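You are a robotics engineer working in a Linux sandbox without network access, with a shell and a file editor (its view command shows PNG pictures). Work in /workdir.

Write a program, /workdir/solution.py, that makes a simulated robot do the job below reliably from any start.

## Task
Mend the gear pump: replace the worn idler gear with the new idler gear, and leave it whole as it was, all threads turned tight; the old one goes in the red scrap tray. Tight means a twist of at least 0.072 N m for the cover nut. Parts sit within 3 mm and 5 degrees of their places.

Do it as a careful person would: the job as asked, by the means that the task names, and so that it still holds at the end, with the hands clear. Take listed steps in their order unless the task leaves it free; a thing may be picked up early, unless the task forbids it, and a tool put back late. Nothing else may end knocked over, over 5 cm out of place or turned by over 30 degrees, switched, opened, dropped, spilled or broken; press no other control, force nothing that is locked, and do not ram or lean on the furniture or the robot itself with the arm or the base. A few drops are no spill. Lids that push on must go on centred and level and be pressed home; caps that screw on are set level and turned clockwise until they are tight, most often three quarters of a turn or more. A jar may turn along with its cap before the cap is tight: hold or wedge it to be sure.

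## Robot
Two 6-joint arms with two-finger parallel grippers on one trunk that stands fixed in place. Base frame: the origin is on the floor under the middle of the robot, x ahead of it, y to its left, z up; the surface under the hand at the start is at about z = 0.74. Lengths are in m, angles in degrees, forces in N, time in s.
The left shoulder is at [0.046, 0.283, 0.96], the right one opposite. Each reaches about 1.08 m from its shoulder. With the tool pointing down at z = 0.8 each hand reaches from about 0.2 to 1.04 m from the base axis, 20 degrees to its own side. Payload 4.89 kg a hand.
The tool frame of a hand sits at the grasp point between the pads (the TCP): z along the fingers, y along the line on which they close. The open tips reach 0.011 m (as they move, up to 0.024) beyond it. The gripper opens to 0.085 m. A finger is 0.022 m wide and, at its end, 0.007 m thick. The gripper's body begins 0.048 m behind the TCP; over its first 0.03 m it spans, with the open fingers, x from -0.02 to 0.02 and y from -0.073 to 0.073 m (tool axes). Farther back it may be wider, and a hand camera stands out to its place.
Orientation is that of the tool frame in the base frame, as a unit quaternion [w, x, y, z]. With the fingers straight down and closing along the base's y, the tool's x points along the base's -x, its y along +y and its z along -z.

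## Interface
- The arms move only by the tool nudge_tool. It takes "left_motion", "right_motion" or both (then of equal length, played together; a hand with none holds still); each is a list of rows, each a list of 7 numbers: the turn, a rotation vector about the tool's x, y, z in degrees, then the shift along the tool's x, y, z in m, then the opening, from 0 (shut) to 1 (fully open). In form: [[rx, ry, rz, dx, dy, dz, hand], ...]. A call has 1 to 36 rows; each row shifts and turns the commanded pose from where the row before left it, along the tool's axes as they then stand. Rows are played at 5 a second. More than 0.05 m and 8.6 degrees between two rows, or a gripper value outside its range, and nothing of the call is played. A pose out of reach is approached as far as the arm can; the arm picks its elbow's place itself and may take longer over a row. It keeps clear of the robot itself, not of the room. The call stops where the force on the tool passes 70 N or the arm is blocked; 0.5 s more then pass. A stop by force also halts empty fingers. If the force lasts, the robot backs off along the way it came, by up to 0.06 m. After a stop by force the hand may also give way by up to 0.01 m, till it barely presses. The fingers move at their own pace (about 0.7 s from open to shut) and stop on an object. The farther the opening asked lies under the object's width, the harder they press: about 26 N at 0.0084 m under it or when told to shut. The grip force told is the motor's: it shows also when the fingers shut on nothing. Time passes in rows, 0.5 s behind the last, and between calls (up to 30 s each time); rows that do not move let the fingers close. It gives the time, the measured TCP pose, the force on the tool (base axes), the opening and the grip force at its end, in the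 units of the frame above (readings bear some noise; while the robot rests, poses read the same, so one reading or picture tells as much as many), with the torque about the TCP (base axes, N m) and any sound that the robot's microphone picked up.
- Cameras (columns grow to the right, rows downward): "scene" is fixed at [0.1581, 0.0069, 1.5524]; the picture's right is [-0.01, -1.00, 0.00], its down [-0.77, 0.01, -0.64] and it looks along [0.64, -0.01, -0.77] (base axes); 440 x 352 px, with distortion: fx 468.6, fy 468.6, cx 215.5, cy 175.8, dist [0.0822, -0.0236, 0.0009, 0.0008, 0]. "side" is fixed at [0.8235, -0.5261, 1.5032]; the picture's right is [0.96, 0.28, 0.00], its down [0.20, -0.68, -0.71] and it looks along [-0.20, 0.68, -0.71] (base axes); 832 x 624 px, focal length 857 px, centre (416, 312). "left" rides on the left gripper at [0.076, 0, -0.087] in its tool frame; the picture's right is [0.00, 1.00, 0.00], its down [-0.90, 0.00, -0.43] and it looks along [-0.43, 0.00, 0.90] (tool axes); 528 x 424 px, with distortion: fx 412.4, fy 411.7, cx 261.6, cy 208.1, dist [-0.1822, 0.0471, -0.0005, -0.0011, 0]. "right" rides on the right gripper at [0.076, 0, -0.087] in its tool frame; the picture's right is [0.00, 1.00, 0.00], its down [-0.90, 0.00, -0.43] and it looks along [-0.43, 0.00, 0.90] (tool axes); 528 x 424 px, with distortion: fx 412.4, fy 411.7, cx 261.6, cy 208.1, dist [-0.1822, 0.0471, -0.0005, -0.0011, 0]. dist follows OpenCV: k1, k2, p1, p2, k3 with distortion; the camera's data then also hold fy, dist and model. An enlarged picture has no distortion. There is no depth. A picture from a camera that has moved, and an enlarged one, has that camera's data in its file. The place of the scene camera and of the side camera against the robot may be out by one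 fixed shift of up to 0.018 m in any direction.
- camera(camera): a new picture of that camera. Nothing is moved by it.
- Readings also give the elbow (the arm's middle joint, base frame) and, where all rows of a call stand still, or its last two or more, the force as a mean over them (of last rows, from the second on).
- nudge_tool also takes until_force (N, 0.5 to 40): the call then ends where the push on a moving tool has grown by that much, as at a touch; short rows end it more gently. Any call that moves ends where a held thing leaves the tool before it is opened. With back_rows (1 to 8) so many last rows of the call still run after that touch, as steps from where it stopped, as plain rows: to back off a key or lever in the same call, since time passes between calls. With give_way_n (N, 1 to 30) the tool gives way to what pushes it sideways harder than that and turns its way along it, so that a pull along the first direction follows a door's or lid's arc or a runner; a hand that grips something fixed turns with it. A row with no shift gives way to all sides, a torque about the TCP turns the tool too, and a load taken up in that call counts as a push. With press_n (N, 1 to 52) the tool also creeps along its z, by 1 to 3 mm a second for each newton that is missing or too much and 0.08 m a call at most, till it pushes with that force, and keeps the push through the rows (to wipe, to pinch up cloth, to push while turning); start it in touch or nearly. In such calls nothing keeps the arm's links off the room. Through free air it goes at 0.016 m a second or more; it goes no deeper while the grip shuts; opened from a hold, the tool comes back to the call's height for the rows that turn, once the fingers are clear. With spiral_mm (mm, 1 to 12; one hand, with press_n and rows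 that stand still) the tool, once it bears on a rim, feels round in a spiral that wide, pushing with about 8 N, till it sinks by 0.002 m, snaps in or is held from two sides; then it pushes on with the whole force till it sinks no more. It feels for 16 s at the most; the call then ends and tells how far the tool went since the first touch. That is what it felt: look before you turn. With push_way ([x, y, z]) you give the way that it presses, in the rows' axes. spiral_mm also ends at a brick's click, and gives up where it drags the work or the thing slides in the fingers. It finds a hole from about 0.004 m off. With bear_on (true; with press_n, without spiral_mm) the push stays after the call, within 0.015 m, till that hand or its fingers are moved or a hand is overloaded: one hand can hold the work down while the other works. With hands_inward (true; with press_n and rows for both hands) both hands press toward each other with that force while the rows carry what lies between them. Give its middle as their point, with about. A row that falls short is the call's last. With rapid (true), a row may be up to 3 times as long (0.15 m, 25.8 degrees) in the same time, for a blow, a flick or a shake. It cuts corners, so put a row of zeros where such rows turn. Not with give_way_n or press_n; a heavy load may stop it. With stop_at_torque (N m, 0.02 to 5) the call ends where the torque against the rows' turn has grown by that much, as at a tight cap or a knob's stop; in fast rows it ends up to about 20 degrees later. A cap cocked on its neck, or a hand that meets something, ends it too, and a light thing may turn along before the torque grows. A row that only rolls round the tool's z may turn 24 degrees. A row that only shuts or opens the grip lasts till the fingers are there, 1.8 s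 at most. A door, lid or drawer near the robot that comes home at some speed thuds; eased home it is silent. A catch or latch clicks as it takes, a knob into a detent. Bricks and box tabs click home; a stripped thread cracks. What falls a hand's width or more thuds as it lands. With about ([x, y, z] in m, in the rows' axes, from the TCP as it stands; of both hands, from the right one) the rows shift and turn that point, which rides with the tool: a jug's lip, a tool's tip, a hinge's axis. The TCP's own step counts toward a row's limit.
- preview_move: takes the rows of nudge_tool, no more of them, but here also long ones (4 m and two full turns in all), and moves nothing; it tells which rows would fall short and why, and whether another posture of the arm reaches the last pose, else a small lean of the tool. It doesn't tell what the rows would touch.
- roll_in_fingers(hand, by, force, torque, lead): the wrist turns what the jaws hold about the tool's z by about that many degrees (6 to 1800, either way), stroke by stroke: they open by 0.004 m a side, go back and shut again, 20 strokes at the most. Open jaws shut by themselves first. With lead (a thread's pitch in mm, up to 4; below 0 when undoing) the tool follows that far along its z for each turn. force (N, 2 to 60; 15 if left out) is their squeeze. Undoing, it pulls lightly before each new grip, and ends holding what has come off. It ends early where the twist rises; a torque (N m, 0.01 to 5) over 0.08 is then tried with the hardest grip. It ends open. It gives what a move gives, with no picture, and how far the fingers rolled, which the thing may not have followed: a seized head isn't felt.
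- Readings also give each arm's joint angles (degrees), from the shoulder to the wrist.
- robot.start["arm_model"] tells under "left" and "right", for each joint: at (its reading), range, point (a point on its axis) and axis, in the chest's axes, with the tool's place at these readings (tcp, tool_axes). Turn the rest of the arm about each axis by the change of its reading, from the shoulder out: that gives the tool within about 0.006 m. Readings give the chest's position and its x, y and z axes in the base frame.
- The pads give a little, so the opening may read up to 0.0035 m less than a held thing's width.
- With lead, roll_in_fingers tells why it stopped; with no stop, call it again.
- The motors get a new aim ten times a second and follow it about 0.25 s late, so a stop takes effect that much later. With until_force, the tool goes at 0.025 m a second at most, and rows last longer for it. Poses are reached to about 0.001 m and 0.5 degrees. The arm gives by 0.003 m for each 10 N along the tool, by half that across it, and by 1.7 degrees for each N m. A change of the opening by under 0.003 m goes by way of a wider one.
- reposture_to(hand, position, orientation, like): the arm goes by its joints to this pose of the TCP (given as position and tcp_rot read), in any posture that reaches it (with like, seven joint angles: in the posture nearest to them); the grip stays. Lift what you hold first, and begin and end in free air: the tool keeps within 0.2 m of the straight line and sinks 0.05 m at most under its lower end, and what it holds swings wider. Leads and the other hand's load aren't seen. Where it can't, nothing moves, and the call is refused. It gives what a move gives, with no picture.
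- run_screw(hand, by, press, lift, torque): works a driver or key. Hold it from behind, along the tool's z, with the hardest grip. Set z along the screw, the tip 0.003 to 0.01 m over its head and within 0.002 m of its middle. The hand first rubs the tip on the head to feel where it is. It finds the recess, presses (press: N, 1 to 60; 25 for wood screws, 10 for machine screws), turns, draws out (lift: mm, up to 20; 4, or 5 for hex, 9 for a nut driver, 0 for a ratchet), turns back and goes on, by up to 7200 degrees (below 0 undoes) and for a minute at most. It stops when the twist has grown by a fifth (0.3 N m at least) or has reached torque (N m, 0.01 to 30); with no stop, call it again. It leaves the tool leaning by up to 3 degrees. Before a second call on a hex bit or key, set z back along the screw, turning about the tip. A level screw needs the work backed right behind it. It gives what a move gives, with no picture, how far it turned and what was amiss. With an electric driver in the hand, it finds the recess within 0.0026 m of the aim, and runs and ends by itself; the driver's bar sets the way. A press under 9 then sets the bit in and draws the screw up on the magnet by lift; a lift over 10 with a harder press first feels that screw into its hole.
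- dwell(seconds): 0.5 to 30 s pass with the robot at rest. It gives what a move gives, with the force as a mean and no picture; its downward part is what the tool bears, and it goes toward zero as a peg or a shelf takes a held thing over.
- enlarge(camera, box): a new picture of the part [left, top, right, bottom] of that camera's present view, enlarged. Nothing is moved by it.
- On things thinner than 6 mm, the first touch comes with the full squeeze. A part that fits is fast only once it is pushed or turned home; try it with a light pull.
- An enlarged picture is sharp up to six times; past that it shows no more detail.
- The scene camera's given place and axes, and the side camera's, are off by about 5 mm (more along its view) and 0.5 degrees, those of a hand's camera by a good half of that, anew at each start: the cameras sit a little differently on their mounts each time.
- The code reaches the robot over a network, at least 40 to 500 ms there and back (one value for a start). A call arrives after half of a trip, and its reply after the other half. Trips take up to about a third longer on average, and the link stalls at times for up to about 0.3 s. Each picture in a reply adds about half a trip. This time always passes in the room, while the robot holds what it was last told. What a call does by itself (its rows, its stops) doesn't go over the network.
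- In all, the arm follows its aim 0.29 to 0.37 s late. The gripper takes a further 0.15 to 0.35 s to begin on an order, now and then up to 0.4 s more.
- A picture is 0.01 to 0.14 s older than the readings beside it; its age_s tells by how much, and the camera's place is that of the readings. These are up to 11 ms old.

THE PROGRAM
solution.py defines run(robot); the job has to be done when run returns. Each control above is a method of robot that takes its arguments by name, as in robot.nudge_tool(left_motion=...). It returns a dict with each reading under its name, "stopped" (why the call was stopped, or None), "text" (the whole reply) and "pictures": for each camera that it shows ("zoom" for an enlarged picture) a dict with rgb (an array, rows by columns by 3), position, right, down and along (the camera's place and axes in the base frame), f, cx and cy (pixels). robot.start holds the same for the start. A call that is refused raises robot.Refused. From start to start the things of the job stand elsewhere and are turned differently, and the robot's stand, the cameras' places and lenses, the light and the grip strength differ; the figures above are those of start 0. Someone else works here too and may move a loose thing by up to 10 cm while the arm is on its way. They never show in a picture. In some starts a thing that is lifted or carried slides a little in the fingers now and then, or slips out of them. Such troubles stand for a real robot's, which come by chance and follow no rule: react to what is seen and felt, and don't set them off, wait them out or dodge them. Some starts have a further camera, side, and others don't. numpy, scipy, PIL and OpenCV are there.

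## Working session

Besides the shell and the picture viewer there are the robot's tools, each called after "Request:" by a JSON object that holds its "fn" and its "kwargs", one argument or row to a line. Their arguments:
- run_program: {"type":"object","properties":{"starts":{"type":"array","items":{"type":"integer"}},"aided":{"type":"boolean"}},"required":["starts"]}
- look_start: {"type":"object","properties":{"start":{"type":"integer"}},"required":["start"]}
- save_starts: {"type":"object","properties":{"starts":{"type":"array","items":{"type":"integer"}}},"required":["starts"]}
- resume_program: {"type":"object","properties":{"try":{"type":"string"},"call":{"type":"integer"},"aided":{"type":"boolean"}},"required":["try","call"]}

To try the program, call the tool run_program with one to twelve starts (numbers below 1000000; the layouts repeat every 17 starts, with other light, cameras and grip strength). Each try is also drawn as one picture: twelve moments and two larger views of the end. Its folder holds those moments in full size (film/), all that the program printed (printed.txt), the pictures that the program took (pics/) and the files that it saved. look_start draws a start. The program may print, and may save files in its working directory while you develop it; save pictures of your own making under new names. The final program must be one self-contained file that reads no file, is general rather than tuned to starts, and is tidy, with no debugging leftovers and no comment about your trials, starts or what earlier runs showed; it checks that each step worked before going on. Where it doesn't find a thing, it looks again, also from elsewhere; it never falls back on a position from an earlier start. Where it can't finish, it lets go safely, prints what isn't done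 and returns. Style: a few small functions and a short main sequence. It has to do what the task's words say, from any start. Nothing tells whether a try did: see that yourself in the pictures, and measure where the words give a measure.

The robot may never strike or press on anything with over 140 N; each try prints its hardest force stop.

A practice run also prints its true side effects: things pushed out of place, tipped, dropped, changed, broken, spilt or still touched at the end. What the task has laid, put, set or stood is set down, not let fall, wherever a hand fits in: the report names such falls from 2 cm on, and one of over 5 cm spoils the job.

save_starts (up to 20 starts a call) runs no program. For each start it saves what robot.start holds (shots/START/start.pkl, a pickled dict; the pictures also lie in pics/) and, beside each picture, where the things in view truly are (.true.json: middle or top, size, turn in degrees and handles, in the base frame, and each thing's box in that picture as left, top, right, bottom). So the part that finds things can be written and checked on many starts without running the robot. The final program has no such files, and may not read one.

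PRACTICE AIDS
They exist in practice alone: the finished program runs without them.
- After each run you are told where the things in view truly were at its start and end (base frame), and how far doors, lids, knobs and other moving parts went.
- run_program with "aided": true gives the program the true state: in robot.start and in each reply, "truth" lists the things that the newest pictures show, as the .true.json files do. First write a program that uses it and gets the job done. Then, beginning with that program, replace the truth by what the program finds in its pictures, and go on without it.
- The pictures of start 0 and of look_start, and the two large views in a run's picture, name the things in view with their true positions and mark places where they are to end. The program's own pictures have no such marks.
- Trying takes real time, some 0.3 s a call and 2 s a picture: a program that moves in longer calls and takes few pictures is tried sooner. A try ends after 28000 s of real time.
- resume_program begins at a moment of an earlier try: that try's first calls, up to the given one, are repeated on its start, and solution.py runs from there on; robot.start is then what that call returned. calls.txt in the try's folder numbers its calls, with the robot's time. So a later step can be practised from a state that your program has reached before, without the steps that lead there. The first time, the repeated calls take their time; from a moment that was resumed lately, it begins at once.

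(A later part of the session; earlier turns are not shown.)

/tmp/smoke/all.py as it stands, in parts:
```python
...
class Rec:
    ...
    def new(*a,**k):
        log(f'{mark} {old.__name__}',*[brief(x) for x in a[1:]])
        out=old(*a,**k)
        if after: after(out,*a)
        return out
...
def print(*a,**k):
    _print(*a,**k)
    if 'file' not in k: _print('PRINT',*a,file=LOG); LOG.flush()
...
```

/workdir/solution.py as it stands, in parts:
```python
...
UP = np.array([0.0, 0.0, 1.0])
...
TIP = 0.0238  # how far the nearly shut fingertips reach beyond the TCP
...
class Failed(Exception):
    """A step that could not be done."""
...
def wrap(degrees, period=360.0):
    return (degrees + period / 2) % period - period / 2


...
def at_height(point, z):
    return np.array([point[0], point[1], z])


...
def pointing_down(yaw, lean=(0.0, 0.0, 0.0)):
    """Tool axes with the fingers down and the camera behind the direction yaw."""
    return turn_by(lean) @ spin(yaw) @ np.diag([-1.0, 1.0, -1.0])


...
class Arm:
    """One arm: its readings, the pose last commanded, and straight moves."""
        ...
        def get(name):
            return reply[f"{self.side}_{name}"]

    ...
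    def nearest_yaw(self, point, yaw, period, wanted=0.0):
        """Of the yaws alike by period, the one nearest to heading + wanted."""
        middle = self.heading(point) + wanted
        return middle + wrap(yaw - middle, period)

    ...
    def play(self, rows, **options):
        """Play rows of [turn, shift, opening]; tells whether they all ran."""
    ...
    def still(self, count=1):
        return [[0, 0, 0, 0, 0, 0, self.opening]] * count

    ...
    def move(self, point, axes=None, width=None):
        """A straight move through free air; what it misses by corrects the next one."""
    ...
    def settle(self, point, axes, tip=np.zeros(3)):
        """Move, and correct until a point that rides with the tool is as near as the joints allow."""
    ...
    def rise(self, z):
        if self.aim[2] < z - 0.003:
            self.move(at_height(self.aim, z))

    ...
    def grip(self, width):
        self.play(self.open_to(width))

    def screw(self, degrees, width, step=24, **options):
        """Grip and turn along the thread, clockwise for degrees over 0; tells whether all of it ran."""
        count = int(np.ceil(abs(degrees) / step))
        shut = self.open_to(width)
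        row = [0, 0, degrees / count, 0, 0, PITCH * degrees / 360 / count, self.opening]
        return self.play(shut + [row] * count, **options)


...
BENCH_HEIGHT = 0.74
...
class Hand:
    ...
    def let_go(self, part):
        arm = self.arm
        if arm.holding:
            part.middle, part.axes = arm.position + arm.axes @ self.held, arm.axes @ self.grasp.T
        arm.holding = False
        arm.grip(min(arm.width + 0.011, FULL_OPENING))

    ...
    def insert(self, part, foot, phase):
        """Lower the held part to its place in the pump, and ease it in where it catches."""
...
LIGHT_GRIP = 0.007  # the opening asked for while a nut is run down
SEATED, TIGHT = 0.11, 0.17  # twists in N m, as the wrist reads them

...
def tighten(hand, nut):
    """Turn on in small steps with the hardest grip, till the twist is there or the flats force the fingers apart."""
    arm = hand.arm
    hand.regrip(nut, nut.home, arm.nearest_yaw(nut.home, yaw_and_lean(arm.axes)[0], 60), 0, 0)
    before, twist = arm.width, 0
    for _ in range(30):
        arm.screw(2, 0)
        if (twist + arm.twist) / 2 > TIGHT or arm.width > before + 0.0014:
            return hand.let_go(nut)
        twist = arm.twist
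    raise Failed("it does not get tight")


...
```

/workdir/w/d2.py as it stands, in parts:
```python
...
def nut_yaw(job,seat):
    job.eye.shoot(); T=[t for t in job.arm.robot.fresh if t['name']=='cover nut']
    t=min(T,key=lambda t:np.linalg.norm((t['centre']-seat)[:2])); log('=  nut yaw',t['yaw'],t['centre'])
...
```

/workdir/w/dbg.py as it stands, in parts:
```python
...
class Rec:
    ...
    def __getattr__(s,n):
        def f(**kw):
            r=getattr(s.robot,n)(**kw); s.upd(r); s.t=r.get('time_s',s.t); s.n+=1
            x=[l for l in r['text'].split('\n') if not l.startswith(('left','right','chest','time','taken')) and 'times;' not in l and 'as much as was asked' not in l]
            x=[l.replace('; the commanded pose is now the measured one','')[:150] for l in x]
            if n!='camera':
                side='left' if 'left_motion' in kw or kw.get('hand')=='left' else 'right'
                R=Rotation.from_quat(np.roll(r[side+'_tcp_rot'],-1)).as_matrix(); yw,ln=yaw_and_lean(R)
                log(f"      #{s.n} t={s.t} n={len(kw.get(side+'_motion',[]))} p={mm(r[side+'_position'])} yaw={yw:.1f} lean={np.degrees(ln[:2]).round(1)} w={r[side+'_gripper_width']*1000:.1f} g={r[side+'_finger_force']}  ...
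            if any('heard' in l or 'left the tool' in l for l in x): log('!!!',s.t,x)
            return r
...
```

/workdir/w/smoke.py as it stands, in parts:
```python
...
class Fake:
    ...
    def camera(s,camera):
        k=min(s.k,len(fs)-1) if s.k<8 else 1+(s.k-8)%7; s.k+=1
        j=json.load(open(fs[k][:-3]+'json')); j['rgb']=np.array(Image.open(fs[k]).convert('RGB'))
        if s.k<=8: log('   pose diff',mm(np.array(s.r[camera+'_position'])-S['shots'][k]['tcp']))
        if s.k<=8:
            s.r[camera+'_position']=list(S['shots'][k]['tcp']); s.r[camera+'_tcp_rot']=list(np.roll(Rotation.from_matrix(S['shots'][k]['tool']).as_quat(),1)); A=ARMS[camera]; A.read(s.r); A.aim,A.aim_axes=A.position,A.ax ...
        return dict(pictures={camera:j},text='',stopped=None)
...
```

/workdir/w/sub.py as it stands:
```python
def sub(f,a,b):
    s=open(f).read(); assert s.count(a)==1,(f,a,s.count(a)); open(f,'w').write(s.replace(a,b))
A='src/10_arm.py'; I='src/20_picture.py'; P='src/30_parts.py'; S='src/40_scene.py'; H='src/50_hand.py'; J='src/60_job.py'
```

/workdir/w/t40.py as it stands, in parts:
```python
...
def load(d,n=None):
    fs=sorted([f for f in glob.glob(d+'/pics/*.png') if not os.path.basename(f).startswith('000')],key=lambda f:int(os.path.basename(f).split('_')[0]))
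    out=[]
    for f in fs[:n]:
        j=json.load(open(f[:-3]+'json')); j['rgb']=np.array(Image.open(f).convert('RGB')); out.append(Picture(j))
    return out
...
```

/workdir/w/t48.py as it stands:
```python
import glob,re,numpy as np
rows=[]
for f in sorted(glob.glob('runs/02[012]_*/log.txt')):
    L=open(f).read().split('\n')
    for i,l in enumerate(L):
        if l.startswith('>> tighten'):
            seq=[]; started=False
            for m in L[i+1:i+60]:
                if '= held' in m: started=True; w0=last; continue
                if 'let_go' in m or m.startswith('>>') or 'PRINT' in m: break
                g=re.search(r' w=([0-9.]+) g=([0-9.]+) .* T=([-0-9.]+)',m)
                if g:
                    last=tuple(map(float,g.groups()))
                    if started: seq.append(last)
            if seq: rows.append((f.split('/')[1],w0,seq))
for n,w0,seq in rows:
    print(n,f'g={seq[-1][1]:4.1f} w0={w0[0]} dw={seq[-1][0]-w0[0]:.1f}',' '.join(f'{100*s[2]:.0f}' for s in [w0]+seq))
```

```bash
cd /workdir && grep -c "tighten" runs/*/log.txt | grep -v ":0" | tr '\n' ' '; for r in $(grep -l tighten runs/*/log.txt | tail -1); do grep -A16 -m1 tighten $r | cut -c1-200; diff <(sed -n '/^def tighten/,/^def insist/p' $(dirname $r)/solution.py) <(sed -n '/^def tighten/,/^def insist/p' solution.py); done
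```

```text
runs/016_start0/log.txt:1 runs/016_start11/log.txt:1 runs/016_start12/log.txt:1 runs/016_start13/log.txt:1 runs/016_start14/log.txt:1 runs/016_start17/log.txt:1 runs/016_start25/log.txt:1 runs/016_start3/log.txt:1 runs/016_start4/log.txt:1 runs/016_start5/log.txt:1 runs/016_start7/log.txt:1 runs/016_start9/log.txt:1 runs/017_start34/log.txt:4 runs/017_start35/log.txt:4 runs/017_start36/log.txt:4 runs/017_start37/log.txt:4 runs/017_start38/log.txt:4 runs/017_start39/log.txt:4 runs/017_start40/log.txt:4 runs/017_start41/log.txt:4 runs/017_start42/log.txt:4 runs/017_start43/log.txt:4 runs/017_start44/log.txt:4 runs/017_start45/log.txt:4 >> tighten nut 4
      #265 t=670.4 n=9 p=[580.4 541.5 858. ] yaw=6.3 lean=[-0.1 -0. ] w=21.9 g=0.0 F=[0.06, -0.05, -0.1] T=-0.01  
  > hold nut 4 <6 0> 0.013 0
      #266 t=672.1 n=1 p=[580.4 542.  857.1] yaw=6.2 lean=[ 0. -0.] w=13.3 g=35.7 F=[-0.36, 0.81, 0.03] T=-0.02  
  = held [ 0.2 -0.  21.6]
      #267 t=673.1 n=1 p=[580.4 542.  857.2] yaw=4.4 lean=[ 0. -0.] w=12.5 g=35.5 F=[0.3, 0.7, 0.3] T=0.09  
      #268 t=674.1 n=1 p=[580.4 542.  857.2] yaw=2.5 lean=[ 0. -0.] w=13.0 g=36.2 F=[0.5, -0.2, 1.1] T=0.14  
      #269 t=675.2 n=1 p=[580.3 542.  857.2] yaw=0.7 lean=[ 0.  -0.1] w=13.0 g=35.7 F=[-0.3, -0.6, 0.5] T=0.2  
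      #270 t=676.2 n=1 p=[580.4 542.  857.2] yaw=-1.3 lean=[ 0. -0.] w=13.0 g=35.8 F=[-0.3, -0.3, 0.1] T=0.18  
  > let_go nut 4
      #271 t=677.6 n=1 p=[580.3 542.  857.1] yaw=-1.9 lean=[ 0. -0.] w=24.1 g=0.0 F=[-0.26, -0.42, 0.03] T=0.02  
>> screw_on nut 3
  > examine nut 3 [743.8 607.5 749.6]
      #272 t=679.1 n=3 p=[580.3 542.  884.8] yaw=-1.9 lean=[ 0. -0.] w=24.1 g=0.0 F=[-0.28, 0.05, 0.26] T=0.02  
      #273 t=682.5 n=9 p=[721.8 623.7 885.1] yaw=-33.5 lean=[-0.1 -0.1] w=84.9 g=0.1 F=[0.0, -0.05, 0.07] T=0.04  
      #274 picture 22
      #275 t=685.5 n=9 p=[740.7 581.3 884.8] yaw=86.2 lean=[0.1 0.2] w=84.9 g=0.2 F=[0.02, 0.24, 0.25] T=0.02  
```

```bash
cd /workdir && sed -i "s/02\[012\]_/01[67]_/" w/t48.py && python w/t48.py | cut -c1-110
```

```text
017_start34 g=19.7 w0=12.9 dw=0.0 -3 13 11 19 18
017_start34 g=19.5 w0=13.4 dw=0.0 -2 12 13 15 17 23
017_start34 g=19.9 w0=13.4 dw=0.0 -2 11 14 18 20
017_start34 g=20.0 w0=13.4 dw=0.0 2 9 14 17 19
017_start35 g=42.0 w0=13.2 dw=0.2 1 10 16 16 20
017_start35 g=42.2 w0=13.1 dw=0.1 -2 11 18 14 16 27
017_start35 g=41.4 w0=13.0 dw=0.3 0 12 16 16 20
017_start35 g=41.8 w0=13.0 dw=0.4 4 15 16 15 17 26
017_start36 g=19.7 w0=13.1 dw=0.6 2 12 13 12 17 18
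017_start36 g=19.8 w0=13.3 dw=0.3 -1 15 15 16 18 22
017_start36 g=19.7 w0=12.9 dw=1.1 0 8 15 18 16 18 15 15 20
017_start36 g=19.3 w0=13.3 dw=0.1 1 11 14 12 20 19
017_start37 g=35.9 w0=13.1 dw=0.3 0 15 13 18 21
017_start37 g=35.6 w0=13.3 dw=-0.3 -2 12 16 18 21
017_start37 g=36.0 w0=13.2 dw=0.2 1 14 18 14 18 20
017_start37 g=35.9 w0=13.3 dw=-0.1 2 12 14 16 7 18 25
017_start38 g=24.6 w0=13.4 dw=0.0 -1 11 16 17 16 19
017_start38 g=24.7 w0=13.1 dw=0.0 2 9 14 16 19
017_start38 g=24.6 w0=13.3 dw=0.0 -2 11 17 15 21
017_start38 g=24.7 w0=13.2 dw=0.0 2 10 14 21
017_start39 g=27.8 w0=13.1 dw=0.2 -4 8 10 17 17 21
017_start39 g=27.9 w0=13.2 dw=-0.2 -1 12 10 18 20
017_start39 g=28.0 w0=13.0 dw=0.5 -2 11 10 13 17 13 20 27
017_start39 g=27.7 w0=13.4 dw=0.0 0 13 17 8 19 20
017_start40 g=31.5 w0=13.3 dw=-0.2 0 5 13 18 19
017_start40 g=31.6 w0=12.7 dw=0.6 -8 10 15 15 20
017_start40 g=31.3 w0=13.3 dw=-0.4 -3 8 14 21
017_start40 g=32.1 w0=13.3 dw=0.0 -6 6 17 19
017_start41 g=21.9 w0=13.4 dw=0.0 -4 8 16 18 15 20
017_start41 g=21.9 w0=13.1 dw=-0.1 -6 10 18 19
017_start41 g=21.7 w0=13.2 dw=0.3 -5 7 13 18 16 24
017_start41 g=21.5 w0=13.0 dw=0.1 -3 11 13 14 24
017_start42 g=44.9 w0=13.1 dw=0.4 -4 15 17 18
017_start42 g=44.8 w0=13.2 dw=-0.1 -1 16 15 19 17
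017_start42 g=45.3 w0=13.2 dw=0.0 -4 17 17 18
017_start42 g=44.3 w0=13.1 dw=0.2 -1 12 15 19 19
017_start43 g=40.7 w0=13.2 dw=0.0 2 14 13 16 20
017_start43 g=40.7 w0=13.1 dw=0.2 -1 14 15 17 22
017_start43 g=40.8 w0=13.2 dw=0.2 3 13 12 18 22
017_start43 g=40.6 w0=13.4 dw=-0.3 -1 12 13 19 19
017_start44 g=20.9 w0=13.2 dw=0.0 1 6 12 17 17 19
017_start44 g=21.1 w0=13.2 dw=0.4 0 4 15 16 18 16 20
017_start44 g=20.9 w0=13.4 dw=0.3 -6 6 16 17 17 15 21
017_start44 g=21.2 w0=13.4 dw=-0.5 0 10 15 15 20
017_start45 g=35.8 w0=13.3 dw=-0.3 -2 9 14 20 18
017_start45 g=36.0 w0=13.2 dw=0.0 0 14 15 21
017_start45 g=35.8 w0=13.1 dw=0.1 -3 8 14 19 21
017_start45 g=35.6 w0=13.0 dw=0.2 2 12 14 17 21
```

```bash
cd /workdir && cat > w/exp_strip.py <<'E'


def run(robot):
    nuts = [t for t in robot.start["truth"] if t["name"] == "cover nut"]
    seen = []
    for t in nuts:
        if all(np.linalg.norm(np.subtract(t["centre"], s["centre"])) > 0.01 for s in seen): seen.append(t)
    arms = sorted((Arm(robot, s) for s in ("left", "right")), key=lambda a: np.linalg.norm(a.shoulder - seen[0]["centre"]))
    arm, idle = arms
    idle.move(at_height(idle.shoulder + [0.36, 0, 0], BENCH_HEIGHT + 0.41), pointing_down(0))
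    heard = []
    read = arm.read
    def reading(reply):
        read(reply); arm.g = reply[arm.side + "_finger_force"]
        heard.extend(l for l in reply["text"].split("\n") if "heard" in l or "crack" in l)
    arm.read = reading
    def true_yaw(seat):
        T = [t for t in robot.camera(camera=arm.side).get("truth") or [] if "nut" in t["name"] and np.linalg.norm((np.array(t["centre"]) - seat)[:2]) < 0.01]
        return T[0]["yaw"] if T else np.nan
    def twist(n):
        T = []
        for _ in range(n):
            arm.play(arm.still()); T.append(arm.twist)
        return T
    for k, t in enumerate(seen[:3]):
        seat, yaw = at_height(t["centre"], 0.826), t["yaw"]
        axes = pointing_down(arm.nearest_yaw(seat, yaw + 30, 60))
        arm.rise(0.885); arm.move(at_height(seat, 0.885), axes, 0.022); arm.settle(seat + (TIP + 0.0085) * UP, axes); arm.grip(0)
        out = [f"g={arm.g} w={arm.width*1000:.1f}"]
        for step in range(22):
            arm.screw(2, 0); now = arm.twist
            later = f"/{100*np.mean(twist(6)[1:]):.0f}" if k == 2 else ""
            out.append(f"{wrap(yaw-true_yaw(seat)):.0f}:{100*now:.0f}{later}({arm.width*1000:.1f})")
        arm.grip(0.024); print(" ".join(out), heard)
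    arm.rise(0.95)
E
cat src/*.py w/exp_strip.py > solution.py; python -c "
import json,glob
print([ (t['name'],t.get('yaw')) for t in json.load(open(glob.glob('shots/0/pics/*scene.true.json')[0]))][:12])" 2>&1 | tail -2
```

```text
             ~^^^^^^^^
TypeError: string indices must be integers, not 'str'
```

Request:
{"fn": "run_program", "kwargs": {
  "starts": [42,36],
  "aided": true
}}

```text
start 42: the program ran to its end; ended at 248 s after 288 calls; force stops 0; side effects: none; picture: runs/033_start42/film.png
truly, at the start (base frame, m): new idler gear middle [0.822, -0.097, 0.79], turned -64.0 degrees; pump cover middle [0.765, 0.03, 0.827], turned -45.0 degrees; cover nut middle [0.716, 0.037, 0.836], turned -45.0 degrees; cover nut middle [0.758, 0.079, 0.836], turned -45.0 degrees; cover nut middle [0.772, -0.02, 0.836], turned -45.0 degrees; cover nut middle [0.815, 0.023, 0.836], turned -45.0 degrees; scrap top [0.606, 0.157, 0.744], turned -45.0 degrees; red scrap tray middle [0.606, 0.157, 0.755], turned -45.0 degrees; gear block middle [0.848, -0.151, 0.758], turned -64.0 degrees
truly, at the end (base frame, m): new idler gear middle [0.822, -0.097, 0.79], turned -64.0 degrees; pump cover middle [0.765, 0.03, 0.827], turned -45.0 degrees; cover nut middle [0.716, 0.037, 0.836], turned -67.0 degrees; cover nut middle [0.758, 0.079, 0.836], turned -67.0 degrees; cover nut middle [0.772, -0.02, 0.836], turned -70.0 degrees; cover nut middle [0.815, 0.023, 0.836], turned -45.0 degrees; scrap top [0.606, 0.157, 0.744], turned -45.0 degrees; gear block middle [0.848, -0.151, 0.758], turned -64.0 degrees; leaflet middle [0.914, 0.237, 0.873], turned -64.0 degrees; red scrap tray middle [0.606, 0.157, 0.755], turned -45.0 degrees
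g=44.8 w=12.5 1:10(12.5) 3:13(13.4) 5:18(13.4) 6:21(13.4) 8:21(13.4) 10:14(13.4) 12:26(13.4) 13:33(13.4) 15:35(13.4) 16:35(13.4) 17:40(13.8) 19:42(13.8) 20:44(13.8) 20:42(13.8) 21:38(14.1) 21:35(14.1) 21:32(14.4) 21:32(14.4) 22:31(14.4) 22:30(14.8) 22:28(14.8) 22:24(14.8) []
g=45.0 w=12.6 1:13(12.6) 3:11(12.6) 5:17(12.6) 7:16(13.0) 8:24(13.0) 10:26(13.0) 11:25(13.0) 13:29(13.0) 14:39(13.0) 16:37(13.0) 17:34(13.4) 19:40(13.4) 20:34(13.4) 20:32(13.4) 20:35(14.0) 21:32(14.0) 21:31(14.4) 21:34(14.4) 21:28(14.4) 21:27(15.0) 22:22(15.0) 22:26(15.0) []
g=45.1 w=12.9 2:7/3(12.9) 4:15/4(13.2) 5:20/7(13.2) 7:16/7(13.2) 9:24/7(13.2) 10:23/10(13.2) 12:26/11(13.2) 14:32/12(13.2) 15:33/19(13.2) 16:32/17(13.5) 18:36/16(13.2) 19:34/21(13.5) 20:40/16(13.5) 21:40/17(13.5) 22:36/17(14.1) 22:36/16(14.1) 23:36/15(14.1) 23:32/16(14.4) 24:36/15(14.4) 24:33/15(14.4) 25:30/15(14.4) 25:32/15(14.8) []

start 36: the program ran to its end; ended at 284 s after 283 calls; force stops 0; side effects: none; picture: runs/033_start36/film.png
truly, at the start (base frame, m): new idler gear middle [0.643, 0.511, 0.79], turned -10.0 degrees; pump cover middle [0.62, 0.362, 0.827], turned 0.0 degrees; cover nut middle [0.58, 0.332, 0.836], turned 0.0 degrees; cover nut middle [0.58, 0.392, 0.836], turned 0.0 degrees; cover nut middle [0.66, 0.332, 0.836], turned 0.0 degrees; cover nut middle [0.66, 0.392, 0.836], turned 0.0 degrees; scrap top [0.463, 0.351, 0.744], turned -4.0 degrees; leaflet middle [0.655, 0.666, 0.873], turned 4.0 degrees; red scrap tray middle [0.463, 0.351, 0.755], turned -4.0 degrees
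truly, at the end (base frame, m): new idler gear middle [0.643, 0.511, 0.79], turned -10.0 degrees; pump cover middle [0.62, 0.362, 0.827], turned 0.0 degrees; cover nut middle [0.58, 0.332, 0.836], turned -9.0 degrees; cover nut middle [0.58, 0.392, 0.836], turned -9.0 degrees; cover nut middle [0.66, 0.332, 0.836], turned -11.0 degrees; cover nut middle [0.66, 0.392, 0.836], turned 0.0 degrees; scrap top [0.463, 0.351, 0.744], turned -4.0 degrees; gear block middle [0.702, 0.5, 0.758], turned -10.0 degrees; red scrap tray middle [0.463, 0.351, 0.755], turned -4.0 degrees; leaflet middle [0.655, 0.666, 0.873], turned 4.0 degrees
g=19.4 w=12.6 1:13(13.1) 2:13(13.1) 3:19(13.1) 5:13(13.1) 6:22(13.1) 8:20(13.7) 8:17(13.7) 8:18(14.2) 8:18(14.2) 9:17(14.2) 9:15(14.2) 9:15(14.2) 9:14(14.2) 9:13(14.9) 9:9(14.9) 9:11(14.9) 9:8(14.9) 9:8(14.9) 9:9(14.9) 9:2(14.9) 9:4(14.9) 9:3(14.9) []
g=19.8 w=13.0 1:13(13.0) 2:11(13.0) 3:13(13.0) 5:13(13.0) 6:17(13.0) 7:22(13.4) 8:16(13.4) 8:17(13.7) 8:14(13.7) 8:14(14.5) 8:10(14.5) 8:12(14.5) 8:11(15.0) 9:11(15.0) 9:11(15.0) 9:10(15.0) 9:13(15.0) 9:10(15.0) 9:4(15.0) 9:3(15.0) 9:7(15.0) 9:-1(15.0) []
g=19.9 w=12.8 1:9/4(12.9) 2:12/2(12.9) 4:16/7(12.9) 5:16/6(12.9) 7:19/6(12.9) 8:20/8(13.7) 9:14/8(13.7) 9:14/9(13.7) 9:17/7(13.9) 10:15/8(13.9) 10:14/6(14.4) 10:10/7(14.4) 10:12/7(14.4) 10:9/5(14.8) 10:10/5(14.8) 11:7/5(14.8) 11:12/7(14.8) 11:10/4(14.8) 11:7/2(14.8) 11:5/1(14.8) 11:6/2(14.8) 11:3/-0(14.8) []
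```

```bash
cd /workdir && python - <<'E'
import sys; sys.path.insert(0,'w')
from sub import *
sub(J,'''SEATED, TIGHT = 0.11, 0.17  # twists in N m, as the wrist reads them''',
'''SEATED, TIGHT, AMPLE = 0.11, 0.13, 0.26  # twists in N m, as the wrist reads them''')
sub(J,'''till the twist is there or the flats force the fingers apart."""''','''till the twist is ample or the flats force the fingers apart."""''')
sub(J,'''    before, twist = arm.width, 0
    for _ in range(30):
        arm.screw(2, 0)
        if (twist + arm.twist) / 2 > TIGHT or arm.width > before + 0.0014:
            return hand.let_go(nut)
        twist = arm.twist
    raise Failed("it does not get tight")
''','''    last = most = 0
    for _ in range(30):
        arm.screw(2, 0)
        last, most = arm.twist, max(most, (last + arm.twist) / 2)
        if most > AMPLE or (most > TIGHT and arm.width > nut.width + 0.001):
            break
    if most <= TIGHT:
        raise Failed("it does not get tight")
    hand.let_go(nut)
    print(f"{nut.name} is tightened with {most:.2f} N m")
''')
E
cat src/*.py > solution.py; diff solution.py w/final_v7.py; awk 'length>120' solution.py; python -m pyflakes solution.py 2>&1 | head; python -c "import ast;ast.parse(open('solution.py').read())"; cp -r src w/src_v8; cp solution.py w/final_v8.py
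```

```text
1080c1080
< SEATED, TIGHT, AMPLE = 0.11, 0.13, 0.26  # twists in N m, as the wrist reads them
---
> SEATED, TIGHT = 0.11, 0.17  # twists in N m, as the wrist reads them
1142c1142
<     """Turn on in small steps with the hardest grip, till the twist is ample or the flats force the fingers apart."""
---
>     """Turn on in small steps with the hardest grip, till the twist is there or the flats force the fingers apart."""
1145c1145
<     last = most = 0
---
>     before, twist = arm.width, 0
1148,1154c1148,1151
<         last, most = arm.twist, max(most, (last + arm.twist) / 2)
<         if most > AMPLE or (most > TIGHT and arm.width > nut.width + 0.001):
<             break
<     if most <= TIGHT:
<         raise Failed("it does not get tight")
<     hand.let_go(nut)
<     print(f"{nut.name} is tightened with {most:.2f} N m")
---
>         if (twist + arm.twist) / 2 > TIGHT or arm.width > before + 0.0014:
>             return hand.let_go(nut)
>         twist = arm.twist
>     raise Failed("it does not get tight")
python3.13: No module named pyflakes
```

Request:
{"fn": "run_program", "kwargs": {
  "starts": [136,137,138,139,140,141,142,143,144,145,146,147]
}}

```text
start 136: the program ran to its end; ended at 1169 s after 471 calls; force stops 0; side effects: none; picture: runs/034_start136/film.png
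truly, at the start (base frame, m): new idler gear middle [0.834, -0.089, 0.79], turned -29.0 degrees; pump cover middle [0.694, -0.041, 0.827], turned -45.0 degrees; cover nut middle [0.645, -0.034, 0.836], turned -45.0 degrees; cover nut middle [0.687, 0.009, 0.836], turned -45.0 degrees; cover nut middle [0.701, -0.09, 0.836], turned -45.0 degrees; cover nut middle [0.744, -0.048, 0.836], turned -45.0 degrees; scrap top [0.593, 0.113, 0.744], turned -72.0 degrees; red scrap tray middle [0.593, 0.113, 0.755], turned -72.0 degrees; gear block middle [0.886, -0.118, 0.758], turned -29.0 degrees
truly, at the end (base frame, m): new idler gear middle [0.705, -0.052, 0.804], turned -61.0 degrees; pump cover middle [0.694, -0.041, 0.827], turned -45.0 degrees; cover nut middle [0.645, -0.034, 0.836], turned 24.0 degrees; cover nut middle [0.687, 0.009, 0.836], turned -155.0 degrees; cover nut middle [0.701, -0.09, 0.836], turned -161.0 degrees; cover nut middle [0.744, -0.048, 0.836], turned -160.0 degrees; worn idler gear middle [0.594, 0.114, 0.77], turned -28.0 degrees; scrap top [0.593, 0.113, 0.744], turned -72.0 degrees; red scrap tray middle [0.593, 0.113, 0.755], turned -72.0 degrees; leaflet middle [0.925, 0.156, 0.873], turned -47.0 degrees; gear block middle [0.886, -0.118, 0.758], turned -29.0 degrees
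nut 4 is tightened with 0.20 N m
nut 3 is tightened with 0.23 N m
screw_on, nut 2: the fingers did not shut on it
nut 2 is tightened with 0.21 N m
nut 1 is tightened with 0.22 N m
The pump is mended.

start 137: the program ran to its end; ended at 1031 s after 422 calls; force stops 0; side effects: none; picture: runs/034_start137/film.png
truly, at the start (base frame, m): new idler gear middle [0.837, -0.071, 0.79], turned -43.0 degrees; pump cover middle [0.73, -0.006, 0.827], turned -45.0 degrees; cover nut middle [0.68, 0.001, 0.836], turned -45.0 degrees; cover nut middle [0.723, 0.044, 0.836], turned -45.0 degrees; cover nut middle [0.737, -0.055, 0.836], turned -45.0 degrees; cover nut middle [0.779, -0.013, 0.836], turned -45.0 degrees; scrap top [0.59, 0.103, 0.744], turned -24.0 degrees; red scrap tray middle [0.59, 0.103, 0.755], turned -24.0 degrees; gear block middle [0.881, -0.112, 0.758], turned -43.0 degrees
truly, at the end (base frame, m): new idler gear middle [0.741, -0.017, 0.804], turned -28.0 degrees; pump cover middle [0.729, -0.006, 0.827], turned -45.0 degrees; cover nut middle [0.68, 0.001, 0.836], turned -161.0 degrees; cover nut middle [0.723, 0.044, 0.836], turned 141.0 degrees; cover nut middle [0.737, -0.055, 0.836], turned -162.0 degrees; cover nut middle [0.779, -0.013, 0.836], turned -166.0 degrees; worn idler gear middle [0.588, 0.115, 0.77], turned -27.0 degrees; scrap top [0.59, 0.103, 0.744], turned -24.0 degrees; red scrap tray middle [0.59, 0.103, 0.755], turned -24.0 degrees; gear block middle [0.881, -0.112, 0.758], turned -42.0 degrees; leaflet middle [0.972, 0.121, 0.873], turned -48.0 degrees
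nut 4 is tightened with 0.29 N m
nut 3 is tightened with 0.28 N m
nut 2 is tightened with 0.32 N m
nut 1 is tightened with 0.30 N m
The pump is mended.

start 138: the program ran to its end; ended at 1104 s after 451 calls; force stops 0; side effects: none; picture: runs/034_start138/film.png
truly, at the start (base frame, m): new idler gear middle [0.643, 0.511, 0.79], turned -10.0 degrees; pump cover middle [0.62, 0.362, 0.827], turned 0.0 degrees; cover nut middle [0.58, 0.332, 0.836], turned 0.0 degrees; cover nut middle [0.58, 0.392, 0.836], turned 0.0 degrees; cover nut middle [0.66, 0.332, 0.836], turned 0.0 degrees; cover nut middle [0.66, 0.392, 0.836], turned 0.0 degrees; scrap top [0.463, 0.351, 0.744], turned -4.0 degrees; red scrap tray middle [0.463, 0.351, 0.755], turned -4.0 degrees; leaflet middle [0.655, 0.666, 0.873], turned 4.0 degrees; gear block middle [0.702, 0.5, 0.758], turned -10.0 degrees
truly, at the end (base frame, m): new idler gear middle [0.636, 0.362, 0.804], turned -90.0 degrees; pump cover middle [0.621, 0.361, 0.827], turned 0.0 degrees; cover nut middle [0.58, 0.332, 0.836], turned -115.0 degrees; cover nut middle [0.58, 0.392, 0.836], turned 68.0 degrees; cover nut middle [0.66, 0.332, 0.836], turned -119.0 degrees; cover nut middle [0.66, 0.392, 0.836], turned -134.0 degrees; worn idler gear middle [0.464, 0.357, 0.77], turned 18.0 degrees; scrap top [0.463, 0.351, 0.744], turned -4.0 degrees; red scrap tray middle [0.463, 0.351, 0.755], turned -4.0 degrees; gear block middle [0.701, 0.5, 0.758], turned -10.0 degrees; leaflet middle [0.655, 0.666, 0.873], turned 4.0 degrees
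put_in, the cover: the fingers did not shut on it
nut 4 is tightened with 0.27 N m
nut 3 is tightened with 0.27 N m
nut 2 is tightened with 0.27 N m
nut 1 is tightened with 0.28 N m
The pump is mended.

start 139: the program ran to its end; ended at 1260 s after 450 calls; force stops 0; side effects: none; picture: runs/034_start139/film.png
truly, at the start (base frame, m): new idler gear middle [0.715, 0.524, 0.79], turned -25.0 degrees; pump cover middle [0.57, 0.412, 0.827], turned 0.0 degrees; cover nut middle [0.53, 0.382, 0.836], turned 0.0 degrees; cover nut middle [0.53, 0.442, 0.836], turned 0.0 degrees; cover nut middle [0.61, 0.382, 0.836], turned 0.0 degrees; cover nut middle [0.61, 0.442, 0.836], turned 0.0 degrees; scrap top [0.409, 0.381, 0.744], turned 27.0 degrees; leaflet middle [0.533, 0.681, 0.873], turned 3.0 degrees; red scrap tray middle [0.409, 0.381, 0.755], turned 27.0 degrees
truly, at the end (base frame, m): new idler gear middle [0.586, 0.412, 0.804], turned -162.0 degrees; pump cover middle [0.571, 0.412, 0.827], turned 0.0 degrees; cover nut middle [0.53, 0.382, 0.836], turned -172.0 degrees; cover nut middle [0.53, 0.442, 0.836], turned -167.0 degrees; cover nut middle [0.61, 0.382, 0.836], turned -172.0 degrees; cover nut middle [0.61, 0.442, 0.836], turned -167.0 degrees; worn idler gear middle [0.405, 0.387, 0.765], turned 24.0 degrees; scrap top [0.409, 0.381, 0.744], turned 27.0 degrees; red scrap tray middle [0.409, 0.381, 0.755], turned 27.0 degrees; leaflet middle [0.533, 0.681, 0.873], turned 3.0 degrees
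scrap, the worn gear: it slipped out of the fingers
nut 4 is tightened with 0.32 N m
nut 3 is tightened with 0.30 N m
nut 2 is tightened with 0.29 N m
nut 1 is tightened with 0.29 N m
The pump is mended.

start 140: the program ran to its end; ended at 1156 s after 429 calls; force stops 0; side effects: none; picture: runs/034_start140/film.png
truly, at the start (base frame, m): new idler gear middle [0.867, -0.125, 0.79], turned -51.0 degrees; pump cover middle [0.694, -0.041, 0.827], turned -45.0 degrees; cover nut middle [0.645, -0.034, 0.836], turned -45.0 degrees; cover nut middle [0.687, 0.008, 0.836], turned -45.0 degrees; cover nut middle [0.701, -0.091, 0.836], turned -45.0 degrees; cover nut middle [0.744, -0.048, 0.836], turned -45.0 degrees; scrap top [0.621, 0.11, 0.744], turned -57.0 degrees; red scrap tray middle [0.621, 0.11, 0.755], turned -57.0 degrees
truly, at the end (base frame, m): new idler gear middle [0.706, -0.052, 0.804], turned -28.0 degrees; pump cover middle [0.695, -0.041, 0.827], turned -45.0 degrees; cover nut middle [0.645, -0.034, 0.836], turned -159.0 degrees; cover nut middle [0.687, 0.008, 0.836], turned -160.0 degrees; cover nut middle [0.701, -0.091, 0.836], turned -167.0 degrees; cover nut middle [0.744, -0.048, 0.836], turned -163.0 degrees; worn idler gear middle [0.62, 0.112, 0.77], turned -27.0 degrees; scrap top [0.621, 0.11, 0.744], turned -57.0 degrees; red scrap tray middle [0.621, 0.11, 0.755], turned -57.0 degrees; leaflet middle [0.936, 0.131, 0.873], turned -50.0 degrees
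nut 4 is tightened with 0.28 N m
nut 3 is tightened with 0.30 N m
nut 2 is tightened with 0.27 N m
nut 1 is tightened with 0.31 N m
The pump is mended.

start 141: the program ran to its end; ended at 1053 s after 433 calls; force stops 0; side effects: none; picture: runs/034_start141/film.png
truly, at the start (base frame, m): new idler gear middle [0.743, 0.468, 0.79], turned 4.0 degrees; pump cover middle [0.57, 0.512, 0.827], turned 0.0 degrees; cover nut middle [0.53, 0.482, 0.836], turned 0.0 degrees; cover nut middle [0.53, 0.542, 0.836], turned 0.0 degrees; cover nut middle [0.61, 0.482, 0.836], turned 0.0 degrees; cover nut middle [0.61, 0.542, 0.836], turned 0.0 degrees; scrap top [0.368, 0.516, 0.744], turned -13.0 degrees; red scrap tray middle [0.368, 0.516, 0.755], turned -13.0 degrees; leaflet middle [0.657, 0.746, 0.873], turned 5.0 degrees
truly, at the end (base frame, m): new idler gear middle [0.586, 0.512, 0.804], turned 18.0 degrees; pump cover middle [0.57, 0.512, 0.827], turned 0.0 degrees; cover nut middle [0.53, 0.482, 0.836], turned -160.0 degrees; cover nut middle [0.53, 0.542, 0.836], turned -154.0 degrees; cover nut middle [0.61, 0.482, 0.836], turned -161.0 degrees; cover nut middle [0.61, 0.542, 0.836], turned 170.0 degrees; worn idler gear middle [0.362, 0.523, 0.77], turned 18.0 degrees; scrap top [0.368, 0.516, 0.744], turned -13.0 degrees; red scrap tray middle [0.368, 0.516, 0.755], turned -13.0 degrees; leaflet middle [0.657, 0.746, 0.873], turned 5.0 degrees
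nut 4 is tightened with 0.31 N m
nut 3 is tightened with 0.27 N m
nut 2 is tightened with 0.28 N m
nut 1 is tightened with 0.28 N m
The pump is mended.

start 142: the program ran to its end; ended at 1138 s after 436 calls; force stops 0; side effects: none; picture: runs/034_start142/film.png
truly, at the start (base frame, m): new idler gear middle [0.633, -0.266, 0.79], turned -35.0 degrees; pump cover middle [0.624, -0.112, 0.827], turned -45.0 degrees; cover nut middle [0.574, -0.105, 0.836], turned -45.0 degrees; cover nut middle [0.617, -0.062, 0.836], turned -45.0 degrees; cover nut middle [0.631, -0.161, 0.836], turned -45.0 degrees; cover nut middle [0.673, -0.119, 0.836], turned -45.0 degrees; scrap top [0.523, 0.076, 0.744], turned -57.0 degrees; gear block middle [0.683, -0.3, 0.758], turned -35.0 degrees; red scrap tray middle [0.523, 0.076, 0.755], turned -57.0 degrees
truly, at the end (base frame, m): new idler gear middle [0.635, -0.123, 0.804], turned -62.0 degrees; pump cover middle [0.624, -0.112, 0.827], turned -45.0 degrees; cover nut middle [0.574, -0.105, 0.836], turned -164.0 degrees; cover nut middle [0.617, -0.062, 0.836], turned -160.0 degrees; cover nut middle [0.631, -0.161, 0.836], turned 6.0 degrees; cover nut middle [0.673, -0.119, 0.836], turned 149.0 degrees; worn idler gear middle [0.524, 0.076, 0.77], turned -28.0 degrees; scrap top [0.523, 0.076, 0.744], turned -57.0 degrees; red scrap tray middle [0.523, 0.076, 0.755], turned -57.0 degrees; leaflet middle [0.888, -0.057, 0.873], turned -37.0 degrees
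nut 4 is tightened with 0.28 N m
nut 3 is tightened with 0.29 N m
nut 2 is tightened with 0.27 N m
nut 1 is tightened with 0.27 N m
The pump is mended.

start 143: the program ran to its end; ended at 1000 s after 435 calls; force stops 0; side effects: none; picture: runs/034_start143/film.png
truly, at the start (base frame, m): new idler gear middle [0.685, -0.27, 0.79], turned -42.0 degrees; pump cover middle [0.659, -0.076, 0.827], turned -45.0 degrees; cover nut middle [0.61, -0.069, 0.836], turned -45.0 degrees; cover nut middle [0.652, -0.027, 0.836], turned -45.0 degrees; cover nut middle [0.666, -0.126, 0.836], turned -45.0 degrees; cover nut middle [0.709, -0.083, 0.836], turned -45.0 degrees; scrap top [0.521, 0.028, 0.744], turned -59.0 degrees; gear block middle [0.729, -0.31, 0.758], turned -42.0 degrees; red scrap tray middle [0.521, 0.028, 0.755], turned -59.0 degrees; leaflet middle [0.92, -0.019, 0.873], turned -45.0 degrees
truly, at the end (base frame, m): new idler gear middle [0.67, -0.087, 0.804], turned -28.0 degrees; pump cover middle [0.659, -0.076, 0.827], turned -45.0 degrees; cover nut middle [0.61, -0.069, 0.836], turned -165.0 degrees; cover nut middle [0.652, -0.027, 0.836], turned -162.0 degrees; cover nut middle [0.666, -0.126, 0.836], turned -170.0 degrees; cover nut middle [0.709, -0.083, 0.836], turned -166.0 degrees; worn idler gear middle [0.517, 0.031, 0.77], turned -27.0 degrees; scrap top [0.521, 0.028, 0.744], turned -59.0 degrees; red scrap tray middle [0.521, 0.028, 0.755], turned -59.0 degrees
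nut 4 is tightened with 0.30 N m
nut 3 is tightened with 0.29 N m
nut 2 is tightened with 0.29 N m
nut 1 is tightened with 0.28 N m
The pump is mended.

start 144: the program ran to its end; ended at 1176 s after 450 calls; force stops 0; side effects: none; picture: runs/034_start144/film.png
truly, at the start (base frame, m): new idler gear middle [0.822, -0.097, 0.79], turned -64.0 degrees; pump cover middle [0.765, 0.03, 0.827], turned -45.0 degrees; cover nut middle [0.716, 0.037, 0.836], turned -45.0 degrees; cover nut middle [0.758, 0.079, 0.836], turned -45.0 degrees; cover nut middle [0.772, -0.02, 0.836], turned -45.0 degrees; cover nut middle [0.815, 0.023, 0.836], turned -45.0 degrees; scrap top [0.606, 0.157, 0.744], turned -45.0 degrees; red scrap tray middle [0.606, 0.157, 0.755], turned -45.0 degrees; leaflet middle [0.914, 0.236, 0.873], turned -64.0 degrees
truly, at the end (base frame, m): new idler gear middle [0.776, 0.019, 0.804], turned -97.0 degrees; pump cover middle [0.765, 0.03, 0.827], turned -45.0 degrees; cover nut middle [0.716, 0.037, 0.836], turned 142.0 degrees; cover nut middle [0.758, 0.079, 0.836], turned 128.0 degrees; cover nut middle [0.772, -0.02, 0.836], turned -164.0 degrees; cover nut middle [0.815, 0.023, 0.836], turned -161.0 degrees; worn idler gear middle [0.604, 0.16, 0.77], turned -28.0 degrees; scrap top [0.606, 0.157, 0.744], turned -45.0 degrees; red scrap tray middle [0.606, 0.157, 0.755], turned -45.0 degrees; leaflet middle [0.914, 0.236, 0.873], turned -64.0 degrees
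take_off, nut 4: it slipped out of the fingers
nut 4 is tightened with 0.28 N m
nut 3 is tightened with 0.31 N m
nut 2 is tightened with 0.27 N m
nut 1 is tightened with 0.30 N m
The pump is mended.

start 145: the program ran to its end; ended at 1049 s after 415 calls; force stops 0; side effects: none; picture: runs/034_start145/film.png
truly, at the start (base frame, m): new idler gear middle [0.726, 0.498, 0.79], turned -25.0 degrees; pump cover middle [0.57, 0.362, 0.827], turned 0.0 degrees; cover nut middle [0.53, 0.332, 0.836], turned 0.0 degrees; cover nut middle [0.53, 0.392, 0.836], turned 0.0 degrees; cover nut middle [0.61, 0.332, 0.836], turned 0.0 degrees; cover nut middle [0.61, 0.392, 0.836], turned 0.0 degrees; scrap top [0.39, 0.418, 0.744], turned 13.0 degrees; leaflet middle [0.517, 0.675, 0.873], turned -2.0 degrees; red scrap tray middle [0.39, 0.418, 0.755], turned 13.0 degrees
truly, at the end (base frame, m): new idler gear middle [0.586, 0.362, 0.804], turned -54.0 degrees; pump cover middle [0.57, 0.362, 0.827], turned 0.0 degrees; cover nut middle [0.53, 0.332, 0.836], turned -117.0 degrees; cover nut middle [0.53, 0.392, 0.836], turned -169.0 degrees; cover nut middle [0.61, 0.332, 0.836], turned -119.0 degrees; cover nut middle [0.61, 0.392, 0.836], turned -171.0 degrees; worn idler gear middle [0.388, 0.422, 0.77], turned 17.0 degrees; scrap top [0.39, 0.418, 0.744], turned 13.0 degrees; red scrap tray middle [0.39, 0.418, 0.755], turned 13.0 degrees; leaflet middle [0.517, 0.675, 0.873], turned -2.0 degrees
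nut 4 is tightened with 0.28 N m
nut 3 is tightened with 0.33 N m
nut 2 is tightened with 0.28 N m
nut 1 is tightened with 0.29 N m
The pump is mended.

start 146: the program ran to its end; ended at 1172 s after 487 calls; force stops 0; side effects: none; picture: runs/034_start146/film.png
truly, at the start (base frame, m): new idler gear middle [0.922, -0.076, 0.79], turned -72.0 degrees; pump cover middle [0.694, -0.041, 0.827], turned -45.0 degrees; cover nut middle [0.645, -0.034, 0.836], turned -45.0 degrees; cover nut middle [0.687, 0.008, 0.836], turned -45.0 degrees; cover nut middle [0.701, -0.091, 0.836], turned -45.0 degrees; cover nut middle [0.744, -0.048, 0.836], turned -45.0 degrees; scrap top [0.633, 0.133, 0.744], turned -36.0 degrees; red scrap tray middle [0.633, 0.133, 0.755], turned -36.0 degrees; leaflet middle [0.898, 0.188, 0.873], turned -47.0 degrees
truly, at the end (base frame, m): new idler gear middle [0.706, -0.052, 0.804], turned -135.0 degrees; pump cover middle [0.695, -0.041, 0.827], turned -45.0 degrees; cover nut middle [0.645, -0.034, 0.836], turned 16.0 degrees; cover nut middle [0.687, 0.008, 0.836], turned -161.0 degrees; cover nut middle [0.701, -0.091, 0.836], turned -167.0 degrees; cover nut middle [0.744, -0.048, 0.836], turned -165.0 degrees; worn idler gear middle [0.633, 0.133, 0.77], turned -28.0 degrees; scrap top [0.633, 0.134, 0.744], turned -36.0 degrees; red scrap tray middle [0.633, 0.134, 0.755], turned -36.0 degrees; leaflet middle [0.898, 0.188, 0.873], turned -47.0 degrees
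nut 4 is tightened with 0.27 N m
nut 3 is tightened with 0.29 N m
screw_on, nut 2: the fingers did not shut on it
nut 2 is tightened with 0.32 N m
nut 1 is tightened with 0.28 N m
The pump is mended.

start 147: the program ran to its end; ended at 1139 s after 446 calls; force stops 0; side effects: none; picture: runs/034_start147/film.png
truly, at the start (base frame, m): new idler gear middle [0.766, 0.465, 0.79], turned 23.0 degrees; pump cover middle [0.62, 0.512, 0.827], turned 0.0 degrees; cover nut middle [0.58, 0.482, 0.836], turned 0.0 degrees; cover nut middle [0.58, 0.542, 0.836], turned 0.0 degrees; cover nut middle [0.66, 0.482, 0.836], turned 0.0 degrees; cover nut middle [0.66, 0.542, 0.836], turned 0.0 degrees; scrap top [0.422, 0.465, 0.744], turned 6.0 degrees; red scrap tray middle [0.422, 0.465, 0.755], turned 6.0 degrees
truly, at the end (base frame, m): new idler gear middle [0.635, 0.512, 0.804], turned 53.0 degrees; pump cover middle [0.62, 0.512, 0.827], turned 0.0 degrees; cover nut middle [0.58, 0.482, 0.836], turned -162.0 degrees; cover nut middle [0.58, 0.542, 0.836], turned -171.0 degrees; cover nut middle [0.66, 0.482, 0.836], turned -165.0 degrees; cover nut middle [0.66, 0.542, 0.836], turned -158.0 degrees; worn idler gear middle [0.419, 0.471, 0.77], turned 16.0 degrees; scrap top [0.422, 0.465, 0.744], turned 6.0 degrees; red scrap tray middle [0.422, 0.465, 0.755], turned 6.0 degrees
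scrap, the worn gear: it slipped out of the fingers
nut 4 is tightened with 0.27 N m
nut 3 is tightened with 0.28 N m
nut 2 is tightened with 0.29 N m
nut 1 is tightened with 0.29 N m
The pump is mended.
```

```bash
cd /workdir && python -c "
from PIL import Image, ImageDraw
import glob
fs=sorted(glob.glob('runs/034_start*'))
W,H=440,353
m=Image.new('RGB',(W*4,H*3))
for k,f in enumerate(fs):
    p=[x for x in sorted(glob.glob(f+'/pics/*.png')) if 'left' in x or 'right' in x][-2]
    im=Image.open(p).convert('RGB').resize((W,H))
    ImageDraw.Draw(im).text((5,5),f.split('/')[1],fill=(255,255,255))
    m.paste(im,(W*(k%4),H*(k//4)))
m.save('w/m.png')
"; cat w/pics.py; for n in 136 138 146 139 144 147; do echo $n $(ls runs/034_start$n/pics/*.png | wc -l) $(grep camera runs/034_start$n/calls.txt | awk '{printf "%d ", $2}'); done
```

```text
import sys,glob,os
from PIL import Image,ImageDraw
# pics.py run:k,k,k run:k ...
ims=[]
for a in sys.argv[1:]:
    run,ks=a.split(':'); fs=sorted([f for f in glob.glob(f'runs/{run}/pics/*.png') if not os.path.basename(f).startswith('000')],key=lambda f:int(os.path.basename(f).split('_')[0]))
    for k in ks.split(','):
        im=Image.open(fs[int(k)]).convert('RGB').resize((422,339)); ImageDraw.Draw(im).text((4,4),f'{run}:{k}',fill='yellow'); ims.append(im)
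W=3; M=Image.new('RGB',(422*W,339*((len(ims)+W-1)//W)))
for i,im in enumerate(ims): M.paste(im,(422*(i%W),339*(i//W)))
M.save('w/m.png')
136 47 5 9 12 17 20 23 26 30 427 430 433 456 472 475 479 481 522 525 569 572 696 699 817 820 847 850 857 866 869 873 876 880 883 886 891 894 900 912 915 1034 1037 1164 1166
138 44 6 11 14 18 21 24 28 31 411 415 417 436 448 450 454 456 500 503 524 527 532 540 543 548 551 554 557 560 566 570 608 611 731 734 857 860 976 979 1099 1101
146 52 5 9 12 16 19 22 25 28 413 416 419 440 455 457 461 464 503 506 543 545 664 667 783 786 811 814 820 829 832 836 839 842 846 849 854 857 862 873 876 1005 1008 1127 1130 1132 1135 1153 1167 1169
139 34 7 12 16 21 25 29 33 37 482 487 490 521 524 559 581 584 588 592 648 652 695 699 839 842 976 980 1114 1117 1254 1257
144 34 6 10 13 17 21 24 28 32 415 418 492 496 499 520 540 543 547 550 592 596 641 644 769 772 901 905 1035 1039 1170 1173
147 34 6 11 14 19 23 26 30 33 449 453 456 478 482 502 517 520 524 527 572 575 618 621 747 750 877 880 1008 1012 1133 1136
```

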